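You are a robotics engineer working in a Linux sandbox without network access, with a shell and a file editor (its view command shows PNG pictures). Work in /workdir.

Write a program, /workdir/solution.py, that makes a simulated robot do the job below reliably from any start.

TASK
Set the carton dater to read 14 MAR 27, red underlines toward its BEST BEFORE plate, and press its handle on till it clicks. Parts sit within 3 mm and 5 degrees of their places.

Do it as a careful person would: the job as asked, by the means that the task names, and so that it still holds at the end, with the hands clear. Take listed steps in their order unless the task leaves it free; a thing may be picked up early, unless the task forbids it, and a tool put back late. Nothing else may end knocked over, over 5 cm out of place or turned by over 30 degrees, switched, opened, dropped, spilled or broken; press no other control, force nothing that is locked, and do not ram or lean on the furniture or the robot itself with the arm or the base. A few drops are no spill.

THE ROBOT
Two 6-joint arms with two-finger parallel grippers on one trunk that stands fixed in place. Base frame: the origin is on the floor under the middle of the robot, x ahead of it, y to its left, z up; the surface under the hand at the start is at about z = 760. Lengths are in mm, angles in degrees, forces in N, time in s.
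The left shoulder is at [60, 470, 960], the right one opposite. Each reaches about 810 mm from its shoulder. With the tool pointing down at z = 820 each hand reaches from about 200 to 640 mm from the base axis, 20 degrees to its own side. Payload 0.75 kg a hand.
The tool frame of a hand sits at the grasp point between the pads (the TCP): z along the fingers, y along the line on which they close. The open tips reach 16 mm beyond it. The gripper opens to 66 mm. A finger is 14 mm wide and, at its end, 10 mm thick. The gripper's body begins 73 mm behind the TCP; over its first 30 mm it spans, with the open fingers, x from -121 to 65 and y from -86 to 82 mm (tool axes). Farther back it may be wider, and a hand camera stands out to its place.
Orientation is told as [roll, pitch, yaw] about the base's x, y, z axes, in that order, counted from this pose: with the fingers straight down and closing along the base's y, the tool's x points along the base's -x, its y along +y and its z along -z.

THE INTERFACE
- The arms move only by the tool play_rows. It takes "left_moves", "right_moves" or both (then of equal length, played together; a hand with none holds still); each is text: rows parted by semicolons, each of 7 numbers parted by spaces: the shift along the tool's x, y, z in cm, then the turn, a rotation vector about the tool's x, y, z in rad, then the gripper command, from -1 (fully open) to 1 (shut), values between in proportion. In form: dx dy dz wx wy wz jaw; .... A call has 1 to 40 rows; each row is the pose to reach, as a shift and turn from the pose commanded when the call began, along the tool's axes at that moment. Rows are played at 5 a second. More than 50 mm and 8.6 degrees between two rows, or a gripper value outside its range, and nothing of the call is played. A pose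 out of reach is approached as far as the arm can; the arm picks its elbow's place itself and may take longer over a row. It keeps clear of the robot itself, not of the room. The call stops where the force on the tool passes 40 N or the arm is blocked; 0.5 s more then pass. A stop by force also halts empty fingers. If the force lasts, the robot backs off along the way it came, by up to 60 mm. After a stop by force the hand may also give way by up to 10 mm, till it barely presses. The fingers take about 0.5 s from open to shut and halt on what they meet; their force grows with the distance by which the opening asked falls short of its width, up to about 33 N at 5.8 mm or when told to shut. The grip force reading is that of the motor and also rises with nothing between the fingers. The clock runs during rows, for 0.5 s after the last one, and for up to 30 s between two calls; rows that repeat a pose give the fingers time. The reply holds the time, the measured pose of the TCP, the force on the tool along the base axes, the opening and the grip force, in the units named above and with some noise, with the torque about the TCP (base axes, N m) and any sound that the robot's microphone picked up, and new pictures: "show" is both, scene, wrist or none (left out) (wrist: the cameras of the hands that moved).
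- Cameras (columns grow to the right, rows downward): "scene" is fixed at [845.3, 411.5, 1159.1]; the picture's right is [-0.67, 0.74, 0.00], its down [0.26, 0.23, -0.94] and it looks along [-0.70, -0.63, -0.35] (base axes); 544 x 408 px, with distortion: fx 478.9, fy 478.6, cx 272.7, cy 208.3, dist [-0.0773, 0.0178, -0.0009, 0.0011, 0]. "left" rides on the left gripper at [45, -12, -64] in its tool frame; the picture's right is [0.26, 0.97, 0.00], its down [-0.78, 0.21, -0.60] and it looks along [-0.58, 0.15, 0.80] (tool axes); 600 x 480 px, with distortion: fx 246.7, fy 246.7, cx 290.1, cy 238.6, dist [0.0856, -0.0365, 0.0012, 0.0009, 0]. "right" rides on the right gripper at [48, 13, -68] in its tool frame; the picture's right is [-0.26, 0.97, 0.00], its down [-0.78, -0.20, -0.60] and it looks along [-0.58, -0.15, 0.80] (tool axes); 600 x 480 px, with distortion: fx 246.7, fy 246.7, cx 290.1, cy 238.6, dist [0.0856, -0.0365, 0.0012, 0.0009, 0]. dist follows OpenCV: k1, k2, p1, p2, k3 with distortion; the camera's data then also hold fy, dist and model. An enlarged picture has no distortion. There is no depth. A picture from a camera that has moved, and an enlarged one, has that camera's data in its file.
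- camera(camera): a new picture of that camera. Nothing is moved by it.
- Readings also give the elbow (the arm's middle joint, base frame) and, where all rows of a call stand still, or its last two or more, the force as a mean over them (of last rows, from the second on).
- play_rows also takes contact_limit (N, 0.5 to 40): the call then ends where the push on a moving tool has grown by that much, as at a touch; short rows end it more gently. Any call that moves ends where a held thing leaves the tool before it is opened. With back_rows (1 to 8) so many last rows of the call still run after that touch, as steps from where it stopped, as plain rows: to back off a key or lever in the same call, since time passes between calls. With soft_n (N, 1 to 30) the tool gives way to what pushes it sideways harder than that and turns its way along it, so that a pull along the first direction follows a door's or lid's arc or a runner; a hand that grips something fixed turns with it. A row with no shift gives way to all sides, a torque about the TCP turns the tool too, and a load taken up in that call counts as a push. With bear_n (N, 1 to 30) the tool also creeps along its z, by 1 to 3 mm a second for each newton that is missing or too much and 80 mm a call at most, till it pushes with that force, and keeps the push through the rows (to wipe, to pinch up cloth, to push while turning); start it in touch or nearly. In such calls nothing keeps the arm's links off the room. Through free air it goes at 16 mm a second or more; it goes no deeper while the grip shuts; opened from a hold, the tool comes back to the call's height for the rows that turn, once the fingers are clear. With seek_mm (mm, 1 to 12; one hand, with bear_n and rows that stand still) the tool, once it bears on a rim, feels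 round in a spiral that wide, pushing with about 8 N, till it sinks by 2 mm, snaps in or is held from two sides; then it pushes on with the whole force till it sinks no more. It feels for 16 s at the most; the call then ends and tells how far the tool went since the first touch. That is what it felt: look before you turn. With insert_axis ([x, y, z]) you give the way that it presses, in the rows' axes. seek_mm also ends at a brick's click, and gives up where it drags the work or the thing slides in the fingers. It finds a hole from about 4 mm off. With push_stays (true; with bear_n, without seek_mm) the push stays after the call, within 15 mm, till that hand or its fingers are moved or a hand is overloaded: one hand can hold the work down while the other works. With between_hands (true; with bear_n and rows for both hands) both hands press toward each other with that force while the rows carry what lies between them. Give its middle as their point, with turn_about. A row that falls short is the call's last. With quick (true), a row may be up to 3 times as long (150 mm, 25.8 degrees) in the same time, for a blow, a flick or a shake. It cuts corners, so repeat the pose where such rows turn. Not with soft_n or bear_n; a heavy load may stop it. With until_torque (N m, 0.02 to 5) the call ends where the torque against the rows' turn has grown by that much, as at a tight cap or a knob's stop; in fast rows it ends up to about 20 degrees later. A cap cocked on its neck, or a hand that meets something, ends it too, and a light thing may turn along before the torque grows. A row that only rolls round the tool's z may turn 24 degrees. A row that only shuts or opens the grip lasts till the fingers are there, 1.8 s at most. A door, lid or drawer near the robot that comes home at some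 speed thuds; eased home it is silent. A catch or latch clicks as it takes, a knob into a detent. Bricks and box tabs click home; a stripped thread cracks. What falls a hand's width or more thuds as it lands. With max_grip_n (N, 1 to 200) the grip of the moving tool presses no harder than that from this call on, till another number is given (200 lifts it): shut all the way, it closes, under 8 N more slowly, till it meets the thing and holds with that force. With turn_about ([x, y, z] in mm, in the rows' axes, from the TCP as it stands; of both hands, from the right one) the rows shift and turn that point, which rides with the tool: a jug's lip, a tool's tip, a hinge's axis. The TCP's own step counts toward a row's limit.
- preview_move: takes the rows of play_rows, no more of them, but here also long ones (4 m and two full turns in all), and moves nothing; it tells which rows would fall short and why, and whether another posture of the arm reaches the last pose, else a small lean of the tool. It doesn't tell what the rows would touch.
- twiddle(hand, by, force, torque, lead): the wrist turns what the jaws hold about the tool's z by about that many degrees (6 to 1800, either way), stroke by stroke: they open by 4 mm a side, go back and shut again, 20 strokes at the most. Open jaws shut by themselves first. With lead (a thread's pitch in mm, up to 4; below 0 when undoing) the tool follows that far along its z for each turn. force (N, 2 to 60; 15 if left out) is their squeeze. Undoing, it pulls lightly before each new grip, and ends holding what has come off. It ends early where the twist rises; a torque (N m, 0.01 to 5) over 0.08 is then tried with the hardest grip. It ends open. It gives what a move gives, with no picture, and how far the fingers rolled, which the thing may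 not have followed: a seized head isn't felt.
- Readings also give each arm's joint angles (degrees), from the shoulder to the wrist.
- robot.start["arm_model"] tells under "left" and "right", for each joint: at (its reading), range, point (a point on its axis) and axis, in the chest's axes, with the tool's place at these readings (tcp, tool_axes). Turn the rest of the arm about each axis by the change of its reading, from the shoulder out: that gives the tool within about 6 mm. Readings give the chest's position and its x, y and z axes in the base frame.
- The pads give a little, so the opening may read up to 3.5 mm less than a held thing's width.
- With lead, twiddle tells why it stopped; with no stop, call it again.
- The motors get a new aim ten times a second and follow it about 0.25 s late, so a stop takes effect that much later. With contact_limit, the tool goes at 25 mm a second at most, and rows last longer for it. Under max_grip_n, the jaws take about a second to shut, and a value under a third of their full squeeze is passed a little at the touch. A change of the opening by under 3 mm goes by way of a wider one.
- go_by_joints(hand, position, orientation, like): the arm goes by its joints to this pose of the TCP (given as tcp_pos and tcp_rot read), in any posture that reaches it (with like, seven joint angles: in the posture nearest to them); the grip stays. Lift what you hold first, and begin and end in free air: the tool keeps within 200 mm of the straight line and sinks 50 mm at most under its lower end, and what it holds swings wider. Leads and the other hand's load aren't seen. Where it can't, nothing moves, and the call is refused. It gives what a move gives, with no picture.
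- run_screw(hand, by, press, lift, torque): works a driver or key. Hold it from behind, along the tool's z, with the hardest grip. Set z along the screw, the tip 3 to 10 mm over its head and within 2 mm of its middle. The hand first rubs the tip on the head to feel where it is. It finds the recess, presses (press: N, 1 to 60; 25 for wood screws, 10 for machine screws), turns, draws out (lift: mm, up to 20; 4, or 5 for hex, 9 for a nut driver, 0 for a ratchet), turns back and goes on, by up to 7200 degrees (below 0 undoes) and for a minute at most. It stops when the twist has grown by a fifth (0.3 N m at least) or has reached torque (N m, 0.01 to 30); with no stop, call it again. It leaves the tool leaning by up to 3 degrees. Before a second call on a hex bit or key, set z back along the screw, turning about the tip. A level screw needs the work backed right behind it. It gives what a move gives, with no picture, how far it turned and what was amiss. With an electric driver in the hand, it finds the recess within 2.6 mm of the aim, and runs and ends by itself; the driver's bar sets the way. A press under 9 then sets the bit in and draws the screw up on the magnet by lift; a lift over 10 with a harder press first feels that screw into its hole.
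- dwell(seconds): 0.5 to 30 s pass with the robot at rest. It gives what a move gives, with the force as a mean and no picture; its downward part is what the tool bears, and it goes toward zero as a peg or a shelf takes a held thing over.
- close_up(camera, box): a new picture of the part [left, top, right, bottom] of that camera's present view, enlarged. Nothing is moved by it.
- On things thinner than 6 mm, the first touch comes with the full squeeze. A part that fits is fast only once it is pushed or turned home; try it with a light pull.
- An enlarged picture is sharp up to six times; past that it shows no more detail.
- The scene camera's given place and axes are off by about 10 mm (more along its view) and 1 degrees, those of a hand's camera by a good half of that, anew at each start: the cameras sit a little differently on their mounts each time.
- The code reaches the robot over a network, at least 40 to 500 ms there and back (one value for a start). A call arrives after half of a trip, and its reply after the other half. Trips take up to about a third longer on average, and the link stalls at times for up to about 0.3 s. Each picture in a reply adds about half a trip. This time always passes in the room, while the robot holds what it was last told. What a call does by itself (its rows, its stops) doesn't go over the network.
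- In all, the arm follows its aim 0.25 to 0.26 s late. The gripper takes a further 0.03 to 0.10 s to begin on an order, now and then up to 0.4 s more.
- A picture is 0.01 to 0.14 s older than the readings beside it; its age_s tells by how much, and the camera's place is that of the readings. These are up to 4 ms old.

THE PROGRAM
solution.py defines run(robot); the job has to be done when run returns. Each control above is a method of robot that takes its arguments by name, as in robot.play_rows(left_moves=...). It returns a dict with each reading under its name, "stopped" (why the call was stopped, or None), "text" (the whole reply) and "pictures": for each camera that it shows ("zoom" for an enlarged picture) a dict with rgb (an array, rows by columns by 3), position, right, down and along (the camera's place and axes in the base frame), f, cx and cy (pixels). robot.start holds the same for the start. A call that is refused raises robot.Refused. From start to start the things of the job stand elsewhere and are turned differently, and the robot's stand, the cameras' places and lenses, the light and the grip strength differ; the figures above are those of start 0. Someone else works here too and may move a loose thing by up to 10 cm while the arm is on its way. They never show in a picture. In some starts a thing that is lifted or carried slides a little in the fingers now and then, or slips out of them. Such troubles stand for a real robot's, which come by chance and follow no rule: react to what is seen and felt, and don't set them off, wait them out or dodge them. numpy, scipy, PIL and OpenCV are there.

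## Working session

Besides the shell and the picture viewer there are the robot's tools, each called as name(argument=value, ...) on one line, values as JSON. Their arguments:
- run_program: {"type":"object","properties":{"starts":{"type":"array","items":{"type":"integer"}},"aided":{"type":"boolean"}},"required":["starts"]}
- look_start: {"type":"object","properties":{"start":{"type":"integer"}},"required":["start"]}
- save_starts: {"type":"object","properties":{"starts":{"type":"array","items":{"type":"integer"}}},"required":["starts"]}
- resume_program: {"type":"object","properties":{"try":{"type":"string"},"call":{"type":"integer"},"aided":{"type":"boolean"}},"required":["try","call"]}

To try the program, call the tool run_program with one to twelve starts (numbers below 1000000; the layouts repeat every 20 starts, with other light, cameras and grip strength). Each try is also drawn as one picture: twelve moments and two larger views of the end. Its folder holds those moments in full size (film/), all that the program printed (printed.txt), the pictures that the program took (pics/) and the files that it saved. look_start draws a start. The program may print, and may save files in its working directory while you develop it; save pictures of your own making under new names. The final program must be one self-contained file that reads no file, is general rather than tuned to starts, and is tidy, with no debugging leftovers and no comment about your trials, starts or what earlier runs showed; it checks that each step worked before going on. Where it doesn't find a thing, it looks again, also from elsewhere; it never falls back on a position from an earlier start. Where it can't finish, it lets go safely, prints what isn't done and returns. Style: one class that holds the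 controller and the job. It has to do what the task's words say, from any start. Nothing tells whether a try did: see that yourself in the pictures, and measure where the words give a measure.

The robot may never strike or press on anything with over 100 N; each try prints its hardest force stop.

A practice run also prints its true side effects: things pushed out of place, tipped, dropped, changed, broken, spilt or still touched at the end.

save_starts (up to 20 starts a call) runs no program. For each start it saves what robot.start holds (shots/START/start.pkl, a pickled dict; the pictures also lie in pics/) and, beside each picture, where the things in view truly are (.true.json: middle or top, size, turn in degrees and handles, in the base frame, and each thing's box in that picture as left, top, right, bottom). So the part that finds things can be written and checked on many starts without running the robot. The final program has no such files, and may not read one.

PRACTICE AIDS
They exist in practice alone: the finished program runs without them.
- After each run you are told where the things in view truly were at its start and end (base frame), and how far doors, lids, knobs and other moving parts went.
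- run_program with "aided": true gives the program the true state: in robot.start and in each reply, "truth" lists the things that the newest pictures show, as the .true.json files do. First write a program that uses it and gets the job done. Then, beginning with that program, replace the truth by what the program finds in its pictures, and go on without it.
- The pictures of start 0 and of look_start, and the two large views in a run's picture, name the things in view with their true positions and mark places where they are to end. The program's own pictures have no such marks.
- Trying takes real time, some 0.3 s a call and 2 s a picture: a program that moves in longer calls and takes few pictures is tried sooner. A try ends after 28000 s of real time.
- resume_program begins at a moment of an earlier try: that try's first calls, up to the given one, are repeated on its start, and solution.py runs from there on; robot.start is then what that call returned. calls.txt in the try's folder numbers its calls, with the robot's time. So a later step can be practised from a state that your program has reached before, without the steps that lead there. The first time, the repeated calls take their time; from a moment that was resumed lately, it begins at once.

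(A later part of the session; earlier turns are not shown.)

View /workdir/dev/a.png

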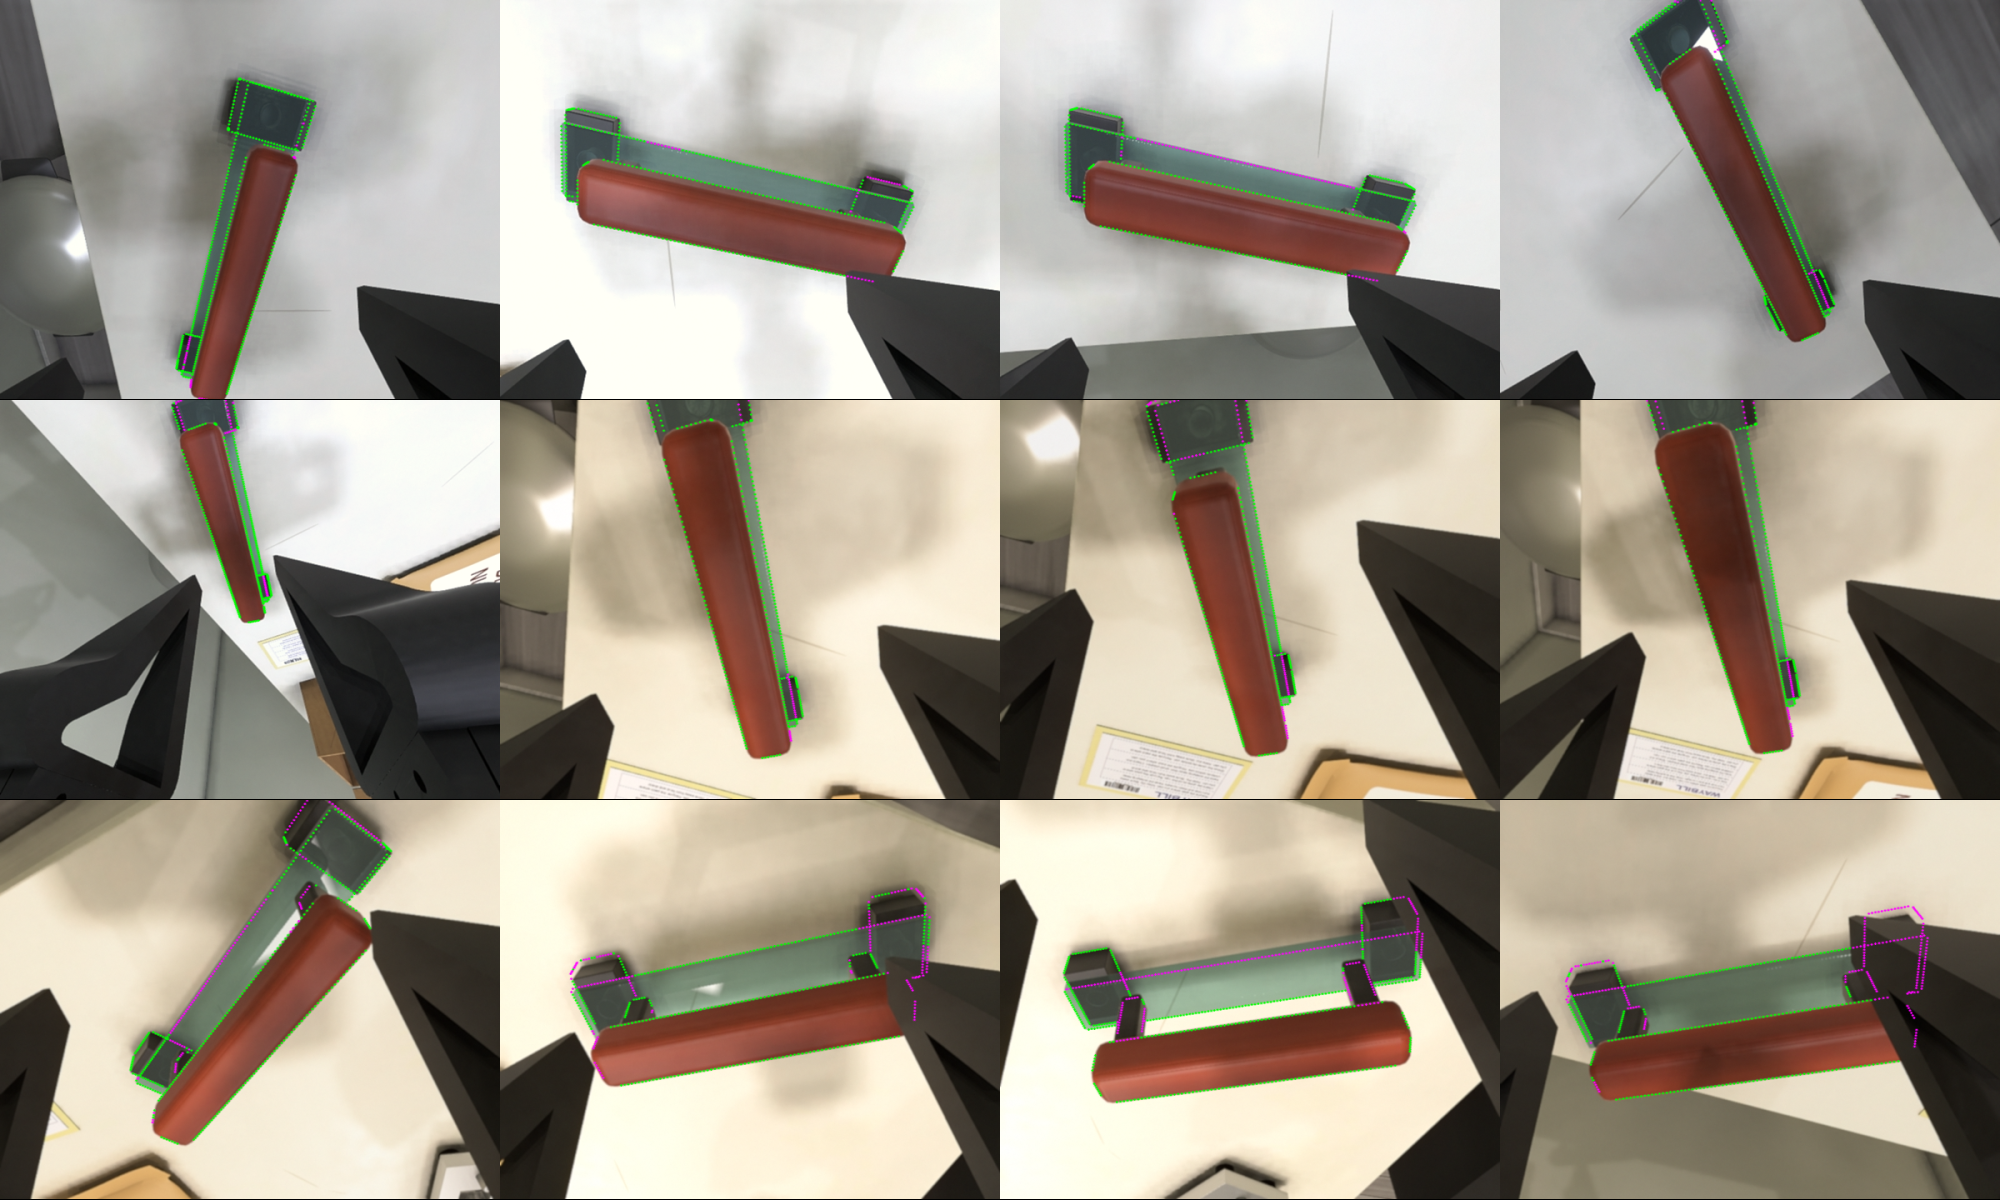

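```bash
cd /workdir/src; wc -l *.py; cat a_geo.py b_shapes.py
```

```text
  121 a_geo.py
  144 b_shapes.py
  200 c_vision.py
  340 d_ctrl.py
   58 e_test.py
   64 z_debug.py
  927 total
"""Sets the carton dater to 14 MAR 27 and presses its handle on.

Each hand's camera and joint readings are first calibrated on the type case and the frame. Every
part is then measured from close by, fitting its edges in an enlarged picture, before it is taken
and before it is put in. A part that the hand at the frame cannot reach is passed over by way of a
free place on the table. Lengths are in mm, angles in degrees, poses are 4 x 4 matrices.
"""
import itertools
from types import SimpleNamespace

import cv2
import numpy as np
from scipy.optimize import least_squares
from scipy.spatial.transform import Rotation

# ---------------------------------------------------------------------------------- geometry


def pose(shift=(0, 0, 0), turn=(0, 0, 0)):
    """The pose with this position and rotation vector."""
    matrix = np.eye(4)
    matrix[:3, :3] = cv2.Rodrigues(np.radians(np.array(turn, float)))[0]
    matrix[:3, 3] = shift
    return matrix


def flat(x, y, z, yaw=0.0):
    return pose((x, y, z), (0, 0, yaw))


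def inv(matrix):
    result = np.eye(4)
    result[:3, :3] = matrix[:3, :3].T
    result[:3, 3] = -matrix[:3, :3].T @ matrix[:3, 3]
    return result


def apply(matrix, points):
    return np.asarray(points, float) @ matrix[:3, :3].T + matrix[:3, 3]


def twist(matrix):
    """Position and rotation vector of a pose, as six numbers."""
    return np.r_[matrix[:3, 3], Rotation.from_matrix(matrix[:3, :3]).as_rotvec(degrees=True)]


def raised(matrix, height):
    return pose((0, 0, height)) @ matrix


def heading(matrix):
    return np.degrees(np.arctan2(matrix[1, 0], matrix[0, 0]))


def lean(matrix):
    """The angle between a pose's z axis and the vertical."""
    return np.degrees(np.arccos(np.clip(matrix[2, 2], -1, 1)))


def levelled(matrix):
    return flat(*matrix[:3, 3], heading(matrix))


def size(vector):
    return np.linalg.norm(vector, axis=-1)


def unit(vector):
    return vector / (size(vector)[..., None] + 1e-12)


def offsets(x=(0, 1), y=(0, 1), z=(0, 1), yaw=(0, 1)):
    """A grid of poses; each argument is (reach either way, step)."""
    axes = [np.arange(-reach, reach + step / 2, step) for reach, step in (x, y, z, yaw)]
    grid = np.array(list(itertools.product(*axes)))
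    poses = np.tile(np.eye(4), (len(grid), 1, 1))
    poses[:, :3, :3] = Rotation.from_rotvec(grid[:, 3:] * (0, 0, 1), degrees=True).as_matrix()
    poses[:, :3, 3] = grid[:, :3]
    return poses


# -------------------------------------------------------------------------------------- arms

HANDS = ("left", "right")
SIDE = {"left": 1, "right": -1}
SHOULDER = {hand: np.array([60.0, 470.0 * SIDE[hand], 960.0]) for hand in HANDS}
UPPER_ARM, ELBOW_SET, FOREARM, WRIST = 305.85, 11.227, 300.0, 199.75
DOWN = pose(turn=(0, 180, 0))
TIPS = pose((3.7, 0, 16))  # the middle between the fingertips, in the tool's frame
FRICTION = np.array([0.17, 1.2, 0.4, 0.18, 0.25, 0.2])  # degrees by which a joint trails


def forward(hand, joints):
    """The tool's pose at these joint angles."""
    waist, shoulder, elbow, roll, pitch, spin = joints
    return (pose(SHOULDER[hand], (0, 0, waist)) @ pose(turn=(0, shoulder + ELBOW_SET, 0))
            @ pose((0, 0, UPPER_ARM), (0, elbow - ELBOW_SET, 0)) @ pose((0, 0, FOREARM), (0, 0, roll))
            @ pose(turn=(0, pitch, 0)) @ pose((0, 0, WRIST), (0, 0, spin)))


def backward(hand, tool):
    """The joint angles for this pose of the tool; beyond reach the arm is straight."""
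    wrist = tool[:3, 3] - WRIST * tool[:3, 2] - SHOULDER[hand]
    span = size(wrist)
    inner = np.arccos(np.clip((UPPER_ARM**2 + span**2 - FOREARM**2) / (2 * UPPER_ARM * span), -1, 1))
    bend = np.arccos(np.clip((span**2 - UPPER_ARM**2 - FOREARM**2) / (2 * UPPER_ARM * FOREARM), -1, 1))
    waist = np.degrees(np.arctan2(wrist[1], wrist[0]))
    shoulder = np.degrees(np.arctan2(size(wrist[:2]), wrist[2]) - inner) - ELBOW_SET
    elbow = np.degrees(bend) + ELBOW_SET
    rest = inv(flat(0, 0, 0, waist) @ pose(turn=(0, shoulder + elbow, 0))) @ tool
    wrist_angles = np.arctan2([rest[1, 2], size(rest[:2, 2]), rest[2, 1]],
                              [rest[0, 2], rest[2, 2], -rest[2, 0]])
    return np.r_[waist, shoulder, elbow, np.degrees(wrist_angles)]


def read_pose(reply, hand):
    tool = pose(reply[hand + "_tcp_pos"])
    tool[:3, :3] = Rotation.from_euler("xyz", reply[hand + "_tcp_rot"], degrees=True).as_matrix()
    return tool @ DOWN


# ------------------------------------------------------------------------------------- parts
# A part's origin is the middle of its top. Its edges are rows of twelve numbers: a point, the
# edge's direction, the way out across it, and a mix of colours that grows along that way (zeros
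# where the background is unknown).

TABLE = 760.0
DATE = ("1", "4", "MAR", "2", "7")
POCKETS = [np.array([x, 6.0, 0.0]) for x in (-44, -22, 0, 22, 44)]
HEAD, SHANK = 14.0, 17.0
BRIGHTER, LESS_RED, ANY = (0.33, 0.34, 0.33), (-0.4, 0.7, 0.3), (0, 0, 0)
GLYPHS = {  # outlines in tenths of a mm; holes run the other way round
    "1": "-12,100 -52,73 -52,49 -12,73 -12,-39 -53,-39 -53,-62 59,-62 59,-39 21,-39 21,100",
    "2": "-34,95 -50,80 -58,56 -26,54 -23,65 -8,77 3,77 17,70 20,50 8,31 -31,-3 -50,-23 -60,-40 -60,-62 "
         "56,-62 56,-37 -22,-37 -14,-25 32,13 45,29 54,57 48,82 33,95 14,102 -12,101",
    "3": "-6,102 -27,98 -43,89 -54,75 -60,57 -28,55 -23,68 -8,77 5,77 16,70 21,58 19,46 4,34 -19,33 -19,8 "
         "5,8 18,2 24,-8 22,-27 11,-36 -5,-38 -22,-31 -29,-15 -62,-18 -56,-37 -42,-53 -22,-62 5,-64 "
         "36,-56 55,-34 56,-6 46,10 19,22 35,27 52,48 53,64 48,81 36,93 18,100",
    "4": "11,70 11,-6 -38,-6 | 42,100 6,100 -64,-6 -64,-29 11,-29 11,-62 42,-62 42,-29 65,-29 65,-6 42,-6",
    "7": "55,100 -58,100 -58,74 25,74 -5,30 -21,-2 -31,-34 -34,-62 0,-62 3,-32 12,-1 26,29 55,75",
    "9": "-6,77 6,76 15,70 23,49 18,28 -1,18 -18,23 -26,43 -22,66 | -7,102 -35,94 -50,80 -58,57 -58,32 "
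         "-46,9 -22,-5 6,-2 24,11 20,-21 12,-34 0,-39 -16,-36 -26,-23 -56,-27 -49,-45 -22,-63 0,-64 "
         "27,-56 46,-35 56,0 57,35 50,69 41,85 19,99",
    "MAR": "3,32 11,9 -5,9 | 46,31 66,31 70,27 70,21 65,17 46,17 | -29,39 -42,39 -54,1 -66,39 -80,39 "
           "-80,-11 -71,-11 -71,26 -58,-11 -51,-11 -38,26 -38,-11 -29,-11 | -3,39 -21,-11 -11,-11 -7,2 "
           "13,2 18,-11 28,-11 9,39 | 36,39 36,-11 46,-11 46,9 59,9 71,-11 82,-11 69,10 76,14 80,21 "
           "80,29 77,35 67,39",
    "MAY": "9,32 17,9 1,9 | -25,40 -39,40 -52,1 -65,40 -79,40 -79,-13 -70,-13 -70,26 -56,-13 -48,-13 "
           "-34,26 -34,-13 -25,-13 | 16,40 3,40 -17,-13 -6,-13 -1,1 20,1 25,-13 35,-13 | 83,40 72,40 "
           "58,17 45,40 34,40 53,9 53,-13 63,-13 63,9",
}


def rectangle(left, right, front, back):
    return np.array([(left, front), (right, front), (right, back), (left, back)], float)


def glyph_outlines(name):
    return [np.array([corner.split(",") for corner in outline.split()], float) / 10
            for outline in GLYPHS[name].split("|")]


def edge(start, end, out, colours, step):
    start, end = np.array(start, float), np.array(end, float)
    count = max(1, int(size(end - start) / step))
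    along = (np.arange(count)[:, None] + 1) / (count + 1)
    return np.c_[start + along * (end - start), np.tile(np.r_[unit(end - start), out, colours], (count, 1))]


def outline_edges(corners, colours, step, height=0.0):
    """The edges of a flat figure whose corners run anticlockwise."""
    corners = np.c_[corners, np.full(len(corners), height)]
    return np.vstack([edge(a, b, unit(np.cross(b - a, (0, 0, 1))), colours, step)
                      for a, b in zip(corners, np.roll(corners, -1, axis=0))])


def box(low, high, radius=0.0, colours=None):
    """A box with rounded edges; its outline is fitted only if colours are given."""
    return SimpleNamespace(low=np.array(low, float), high=np.array(high, float), radius=radius,
                           colours=colours)


def shape(marks, boxes, step):
    return SimpleNamespace(marks=np.vstack([np.zeros((0, 12))] + marks), boxes=boxes, step=step,
                           height=-min(part.low[2] for part in boxes))


UNDERLINE = rectangle(-7.2, 7.2, -10.28, -8.72)
PLATE = outline_edges(rectangle(-50, 50, -28.5, -13.5), LESS_RED, 1.5)
BLOCK_BOXES = [box((-10, -13, -HEAD), (10, 13, 0), 0.6, ANY),
               box((-7.5, -9.5, -HEAD - SHANK), (7.5, 9.5, -HEAD), 0.3)]
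SHAPES = {name: shape([outline_edges(UNDERLINE, LESS_RED, 0.6)]
                      + [outline_edges(corners, BRIGHTER, 0.6) for corners in glyph_outlines(name)],
                      BLOCK_BOXES, 1.0) for name in GLYPHS}
SHAPES["frame"] = shape(
    [PLATE] + [outline_edges(rectangle(-8.7, 8.7, -10.8, 10.8) + pocket[:2], BRIGHTER, 1.5)
               for pocket in POCKETS],
    [box((-80, -30, -18), (80, 30, 0)), box((-72, 2, 0), (-64, 10, 10)), box((64, 2, 0), (72, 10, 10))], 1.5)
SHAPES["case"] = shape([], [box((-88, -58, -14), (88, 58, 0), 0.5, BRIGHTER)], 3.0)
SHAPES["handle"] = shape([], [
    box((-56, -9, -19), (56, 9, 0), 4.0, (-1, 1, 0)),
    box((-49, -4, -50), (-41, 4, -19), 0.5, BRIGHTER), box((41, -4, -50), (49, 4, -19), 0.5, BRIGHTER),
    box((-78, -18, -67.5), (-58, 18, -52.5), 0.5, BRIGHTER), box((58, -18, -67.5), (78, 18, -52.5), 0.5, BRIGHTER),
], 1.5)


def silhouette(part, eye, step):
    """The outline of a box as it is seen from the eye."""
    low, high = part.low + part.radius, part.high - part.radius
    edges = [np.zeros((0, 12))]
    for axis in range(3):
        across = np.eye(3)[[(axis + 1) % 3, (axis + 2) % 3]]
        for signs in itertools.product((-1, 1), repeat=2):
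            faces = across * np.array(signs)[:, None]
            start = np.where(faces.sum(0) > 0, high, low)
            facing = faces @ (eye - start) > part.radius
            if facing[0] != facing[1]:
                out = unit(np.cross(np.eye(3)[axis], eye - start))
                out *= np.sign(out @ faces.sum(0))
                start = start + part.radius * out
                edges.append(edge(start, start + (high - low) * np.eye(3)[axis], out, part.colours, step))
    return np.vstack(edges)


def behind(part, eye, points, margin):
    """Which points a box, grown by the margin, hides from the eye."""
    rays = points - eye + 1e-9
    near, far = (part.low - margin - eye) / rays, (part.high + margin - eye) / rays
    entry, leave = np.minimum(near, far).max(1), np.maximum(near, far).min(1)
    return (entry < leave) & (entry < 1) & (leave > 0)


def visible_edges(form, where, view, others=()):
    """The edges of a part that neither it nor one of the others, (shape, pose), hides."""
    eye = apply(inv(where), view.pose[:3, 3])
    groups = [(None, form.marks)] + [(part, silhouette(part, eye, form.step))
                                     for part in form.boxes if part.colours is not None]
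    edges = np.vstack([rows[~np.any([behind(part, eye, rows[:, :3], -0.1 if owner is None else 0.3)
                                     & (part is not owner) for part in form.boxes], axis=0)]
                       for owner, rows in groups])
    for other, other_pose in others:
        for part in other.boxes:
            edges = edges[~behind(part, apply(inv(other_pose), view.pose[:3, 3]),
                                  apply(inv(other_pose) @ where, edges[:, :3]), 0.6)]
    return edges


def finger_lines(width, length):
    """For each finger, the four corners of its outline in the frame of the tips."""
    for side in (1, -1):
        far = np.array([-4.98, side * (width - 0.26) / 2, 0])
        near = far + (9.96, side * 1.46, 0)
        yield side, np.array([far + length * np.array([-0.32, side * 0.08, -1]), far, near,
                              near + length * np.array([0.22, side * 0.40, -1])])


def finger_edges(width):
    edges = []
    for side, (far_root, far, near, near_root) in finger_lines(width, 20):
        edges += [edge(far, far + (9.96, 0, 0), (0, -side, 1), BRIGHTER, 0.8),
                  edge(far, far_root, (0, -side, 0), BRIGHTER, 1.4),
                  edge(near, near_root, (1, 0, 1), BRIGHTER, 1.4)]
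    return np.vstack(edges)
```

```bash
cd /workdir/src; cat c_vision.py
```

```text
# ------------------------------------------------------------------------------------ vision
# A view has an image, a focal length, a centre, a pose, and a mask of what the fingers hide.


def pixels(view, points):
    """Where points, given in the camera's frame, fall in the picture."""
    return points[..., :2] / np.maximum(points[..., 2:], 1.0) * view.focal + view.centre


def project(view, points):
    return pixels(view, apply(inv(view.pose), points))


def on_plane(view, spots, height):
    """The points at this height that these pixels show."""
    rays = np.c_[(spots - view.centre) / view.focal, np.ones(len(spots))] @ view.pose[:3, :3].T
    return view.pose[:3, 3] + rays * (height - view.pose[2, 3]) / np.minimum(rays[:, 2:], -0.05)


def sample(image, spots, outside=0.0):
    spots = np.clip(spots, -1e4, 1e4).astype(np.float32)
    return cv2.remap(image, spots[..., 0], spots[..., 1], cv2.INTER_LINEAR, borderValue=(outside,) * 3)


def blind(view, spots):
    return sample(view.mask, spots[None], 1.0)[0] > 0


def finger_mask(view, tips, width):
    mask = np.zeros(view.image.shape[:2], np.float32)
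    for side, corners in finger_lines(width - 1.5, 60):
        corners = np.r_[corners + (0, 0, 1.0), [(-40, side * 80, -60)]]
        cv2.fillConvexPoly(mask, cv2.convexHull(project(view, apply(tips, corners)).astype(np.int32)), 1.0)
    mask[:3] = mask[-3:] = mask[:, :3] = mask[:, -3:] = 1.0
    return mask


def edge_normals(view, seen, edges):
    """The edges' pixels, and in the picture their directions and their ways out."""
    spots = pixels(view, apply(seen, edges[:, :3]))
    along = unit(pixels(view, apply(seen, edges[:, :3] + 0.1 * edges[:, 3:6])) - spots)
    out = pixels(view, apply(seen, edges[:, :3] + 0.1 * edges[:, 6:9])) - spots
    normals = along[:, ::-1] * (-1, 1)
    return spots, along, normals * np.sign((out * normals).sum(1))[:, None]


def strength(change, colours):
    return np.where(colours.any(-1), (change * colours).sum(-1), 0.6 * size(change))


def best_offsets(view, where, edges, grid, blur):
    """The part's pose after each offset of the grid, those first whose edges fit the picture best."""
    seen = inv(view.pose) @ where
    edges = edges[::1 + len(edges) // 160]
    sigma = max(0.8, blur * view.focal / max(seen[2, 3], 30.0))
    smooth = cv2.GaussianBlur(view.image, (0, 0), sigma)
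    normals = edge_normals(view, seen, edges)[2]
    moved = seen @ grid
    spots = pixels(view, edges[:, :3] @ moved[:, :3, :3].transpose(0, 2, 1) + moved[:, None, :3, 3])
    change = sum(sample(cv2.Sobel(smooth, cv2.CV_32F, 1 - axis, axis) * (1 - view.mask[..., None]), spots)
                 * normals[:, axis, None] for axis in (0, 1))
    scores = np.clip(strength(change * sigma / 8, edges[:, 9:]), -6, 12).mean(1)
    return where @ grid[np.argsort(-scores)[:20]]


def seek_edges(view, seen, edges, reach):
    """Looks across each edge, up to reach pixels, for the step of colour that it stands for."""
    spots, along, normals = edge_normals(view, seen, edges)
    steps = np.arange(-np.ceil(reach) - 2, np.ceil(reach) + 2.01, 0.5)
    line = spots[:, None] + steps[:, None] * normals[:, None]
    profile = sum(sample(view.image, line + shift * along[:, None]) for shift in (-1, 0, 1)) / 3
    slope = strength((profile[:, 4:] + profile[:, 3:-1] - profile[:, 1:-3] - profile[:, :-4]) / 3,
                     edges[:, None, 9:])
    before, here, after, steps = slope[:, :-2], slope[:, 1:-1], slope[:, 2:], steps[3:-3]
    peaks = (here >= before) & (here > after) & (here > 3.0)
    merit = peaks * np.sqrt(abs(here)) * np.exp(-0.5 * (steps / reach) ** 2)
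    best = (np.arange(len(edges)), merit.argmax(1))
    shift = steps[best[1]] + 0.25 * (before - after)[best] / np.minimum((before - 2 * here + after)[best], -1e-6)
    found = merit.max(1) > 0
    return normals, (spots * normals).sum(1) + shift * found, found, ~blind(view, spots)


def fit_edges(view, where, edges, reaches, spread, prior=None):
    """Fits a part's pose to the picture, looking for its edges less far (in mm) in each round.

    spread tells how far, along and about the part's axes, the pose is expected to lie from the prior.
    """
    seen = inv(view.pose) @ where
    prior = seen if prior is None else inv(view.pose) @ prior
    scale = view.focal / max(np.median(apply(seen, edges[:, :3])[:, 2]), 30.0) if len(edges) else 1.0
    if len(edges) < 12 or seen[2, 3] < 20:
        return SimpleNamespace(pose=where, score=0.0, count=0, edges=edges, good=np.zeros(len(edges), bool))
    stiffness, noise = np.diag(1 / np.square(spread)), max(0.4, 0.1 * scale)
    for reach in reaches:
        reach = max(2.0, reach * scale)
        normals, targets, found, clear = seek_edges(view, seen, edges, reach)
        for round_ in range(4):
            points = apply(seen, edges[:, :3])
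            misses = targets - (pixels(view, points) * normals).sum(1)
            pull = (np.c_[normals, -(normals * points[:, :2]).sum(1) / points[:, 2]]
                    * view.focal / points[:, 2:]) @ seen[:3, :3]
            slopes = np.c_[pull, np.radians(np.cross(edges[:, :3], pull))]
            tolerance = max(1.5 * noise, 0.7 * reach / (1 + round_))
            weights = (found & clear) / (1 + (misses / tolerance) ** 2) ** 2 / (8 * noise**2)
            step = np.linalg.solve(slopes.T @ (slopes * weights[:, None]) + stiffness,
                                   slopes.T @ (weights * misses) - stiffness @ twist(inv(prior) @ seen))
            seen = seen @ pose(step[:3], step[3:])
    good = found & clear & (abs(misses) < 2.5 * noise)
    return SimpleNamespace(pose=view.pose @ seen, score=good.sum() / max(clear.sum(), 30), count=good.sum(),
                           edges=edges, good=good)


def blobs(view, mask, height, gap):
    """The pose, length and width of each patch of the mask, taken to lie at this height."""
    mask = cv2.morphologyEx((mask & (view.mask == 0)).astype(np.uint8), cv2.MORPH_CLOSE, np.ones((gap, gap)))
    for contour in cv2.findContours(mask, cv2.RETR_EXTERNAL, cv2.CHAIN_APPROX_NONE)[0]:
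        if len(contour) >= 10:
            points = on_plane(view, contour[:, 0].astype(float), height)
            (x, y), (length, width), yaw = cv2.minAreaRect(points[:, :2].astype(np.float32))
            if 150 < x < 660 and abs(y) < 640:
                yield flat(x, y, height, yaw + 90 * (length < width)), max(length, width), min(length, width)


def find_large(view, name, tilt, others=()):
    """Finds the frame by its red plate, the handle by its red grip or the case by its brown."""
    form = SHAPES[name]
    height = TABLE + form.height
    red, green, blue = cv2.GaussianBlur(view.image, (0, 0), 0.8).transpose(2, 0, 1) + 8
    if name == "case":
        brown = (red > 1.15 * green) & (red < 2.1 * green) & (green < 1.5 * blue) & (green < 135)
        guesses = [where for where, length, width in blobs(view, brown, height, 7)
                   if 130 < length < 230 and 85 < width < 155]
        grid = offsets((28, 4), (28, 4), (24, 12), (9, 3))
    else:
        guesses = [where for where, length, width in blobs(view, (red > 1.5 * green) & (red > 1.5 * blue), height, 5)
                   if 55 < length < 150 and 8 < width < 45]
        grid = offsets((30, 2.5), (10, 2.5), (24, 12), (4, 2))
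    if name == "frame":
        guesses = [where @ flat(0, 0, 0, yaw) @ pose((0, 21, 0)) for where in guesses for yaw in (0, 180)]
    fits = []
    for guess in guesses:
        for start in best_offsets(view, guess, visible_edges(form, guess, view, others), grid, 1.8)[:9:3]:
            fit = SimpleNamespace(pose=start)
            for reaches in ((6, 4, 2.5), (1.5, 0.8, 0.6)):
                fit = fit_edges(view, fit.pose, visible_edges(form, fit.pose, view, others), reaches,
                                (30, 30, 20, tilt, tilt, 10), start)
            if fit.score > 0.6 and fit.count > 0.55 * len(fit.edges):
                fits.append(fit)
    return max(fits, key=lambda fit: fit.count, default=None)


TOP_GRID = np.stack(np.meshgrid(np.arange(-12, 12.1, 0.5), np.arange(-15, 15.1, 0.5)), -1)


def top_pattern(name):
    """How a block's top looks in green light, two pixels to the mm."""
    canvas = np.ones((8 * 49, 8 * 37), np.float32)
    for figure in (glyph_outlines(name), [UNDERLINE]):
        cv2.fillPoly(canvas, [np.round((corners + (9, 12)) * 16 + 3.5).astype(np.int32) for corners in figure], 0.0)
    return cv2.resize(canvas, (37, 49), interpolation=cv2.INTER_AREA)


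PATTERNS = {name: top_pattern(name) for name in GLYPHS}


def read_top(view, where):
    """For each glyph, how well a block's top near this pose matches it, and the pose that matches."""
    points = apply(where, np.dstack([TOP_GRID, np.zeros(TOP_GRID.shape[:2])]))
    grain = max(apply(inv(view.pose), where[:3, 3])[2], 30.0) / view.focal
    patch = sample(cv2.GaussianBlur(view.image[..., 1], (0, 0), max(0.3, 0.2 / grain)), project(view, points))
    readings = []
    for name, pattern in PATTERNS.items():
        match = cv2.matchTemplate(patch, cv2.GaussianBlur(pattern, (0, 0), max(0.5, 1.6 * grain)),
                                  cv2.TM_CCOEFF_NORMED)
        _, score, _, (column, row) = cv2.minMaxLoc(match)
        readings.append(SimpleNamespace(name=name, score=score, pose=where @ pose((column / 2 - 3, row / 2 - 3, 0))))
    return sorted(readings, key=lambda reading: -reading.score)


def find_blocks(view):
    """Finds the blocks that stand upright by their red underlines, and reads their glyphs."""
    height = TABLE + 36
    span = int(4.5 * view.focal / (view.pose[2, 3] - height)) * 2 + 1
    redness = cv2.GaussianBlur(view.image[..., 0] - view.image[..., 1], (0, 0), 0.6)
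    ridges = cv2.morphologyEx(redness, cv2.MORPH_TOPHAT, cv2.getStructuringElement(cv2.MORPH_ELLIPSE, (span, span)))
    found = []
    for level in (25, 45, 70):
        for where, length, width in blobs(view, ridges > level, height, 1):
            if 9 < length < 19 and width < 4.5 and all(size(apply(inv(block.pose) @ where, (0, 9.5, 0))[:2]) > 22
                                                       or block.score < 0.85 for block in found):
                guesses = [where @ flat(0, 0, 0, yaw + turn) @ pose((0, 9.5, 0))
                           for yaw in (0, 180) for turn in (-5, 0, 5)]
                found.append(max((read_top(view, guess)[0] for guess in guesses), key=lambda block: block.score))
    blocks = []
    for block in sorted(found, key=lambda block: -block.score):
        if block.score > 0.68 and all(size(block.pose[:2, 3] - other.pose[:2, 3]) > 14 for other in blocks):
            blocks.append(block)
    return blocks
```

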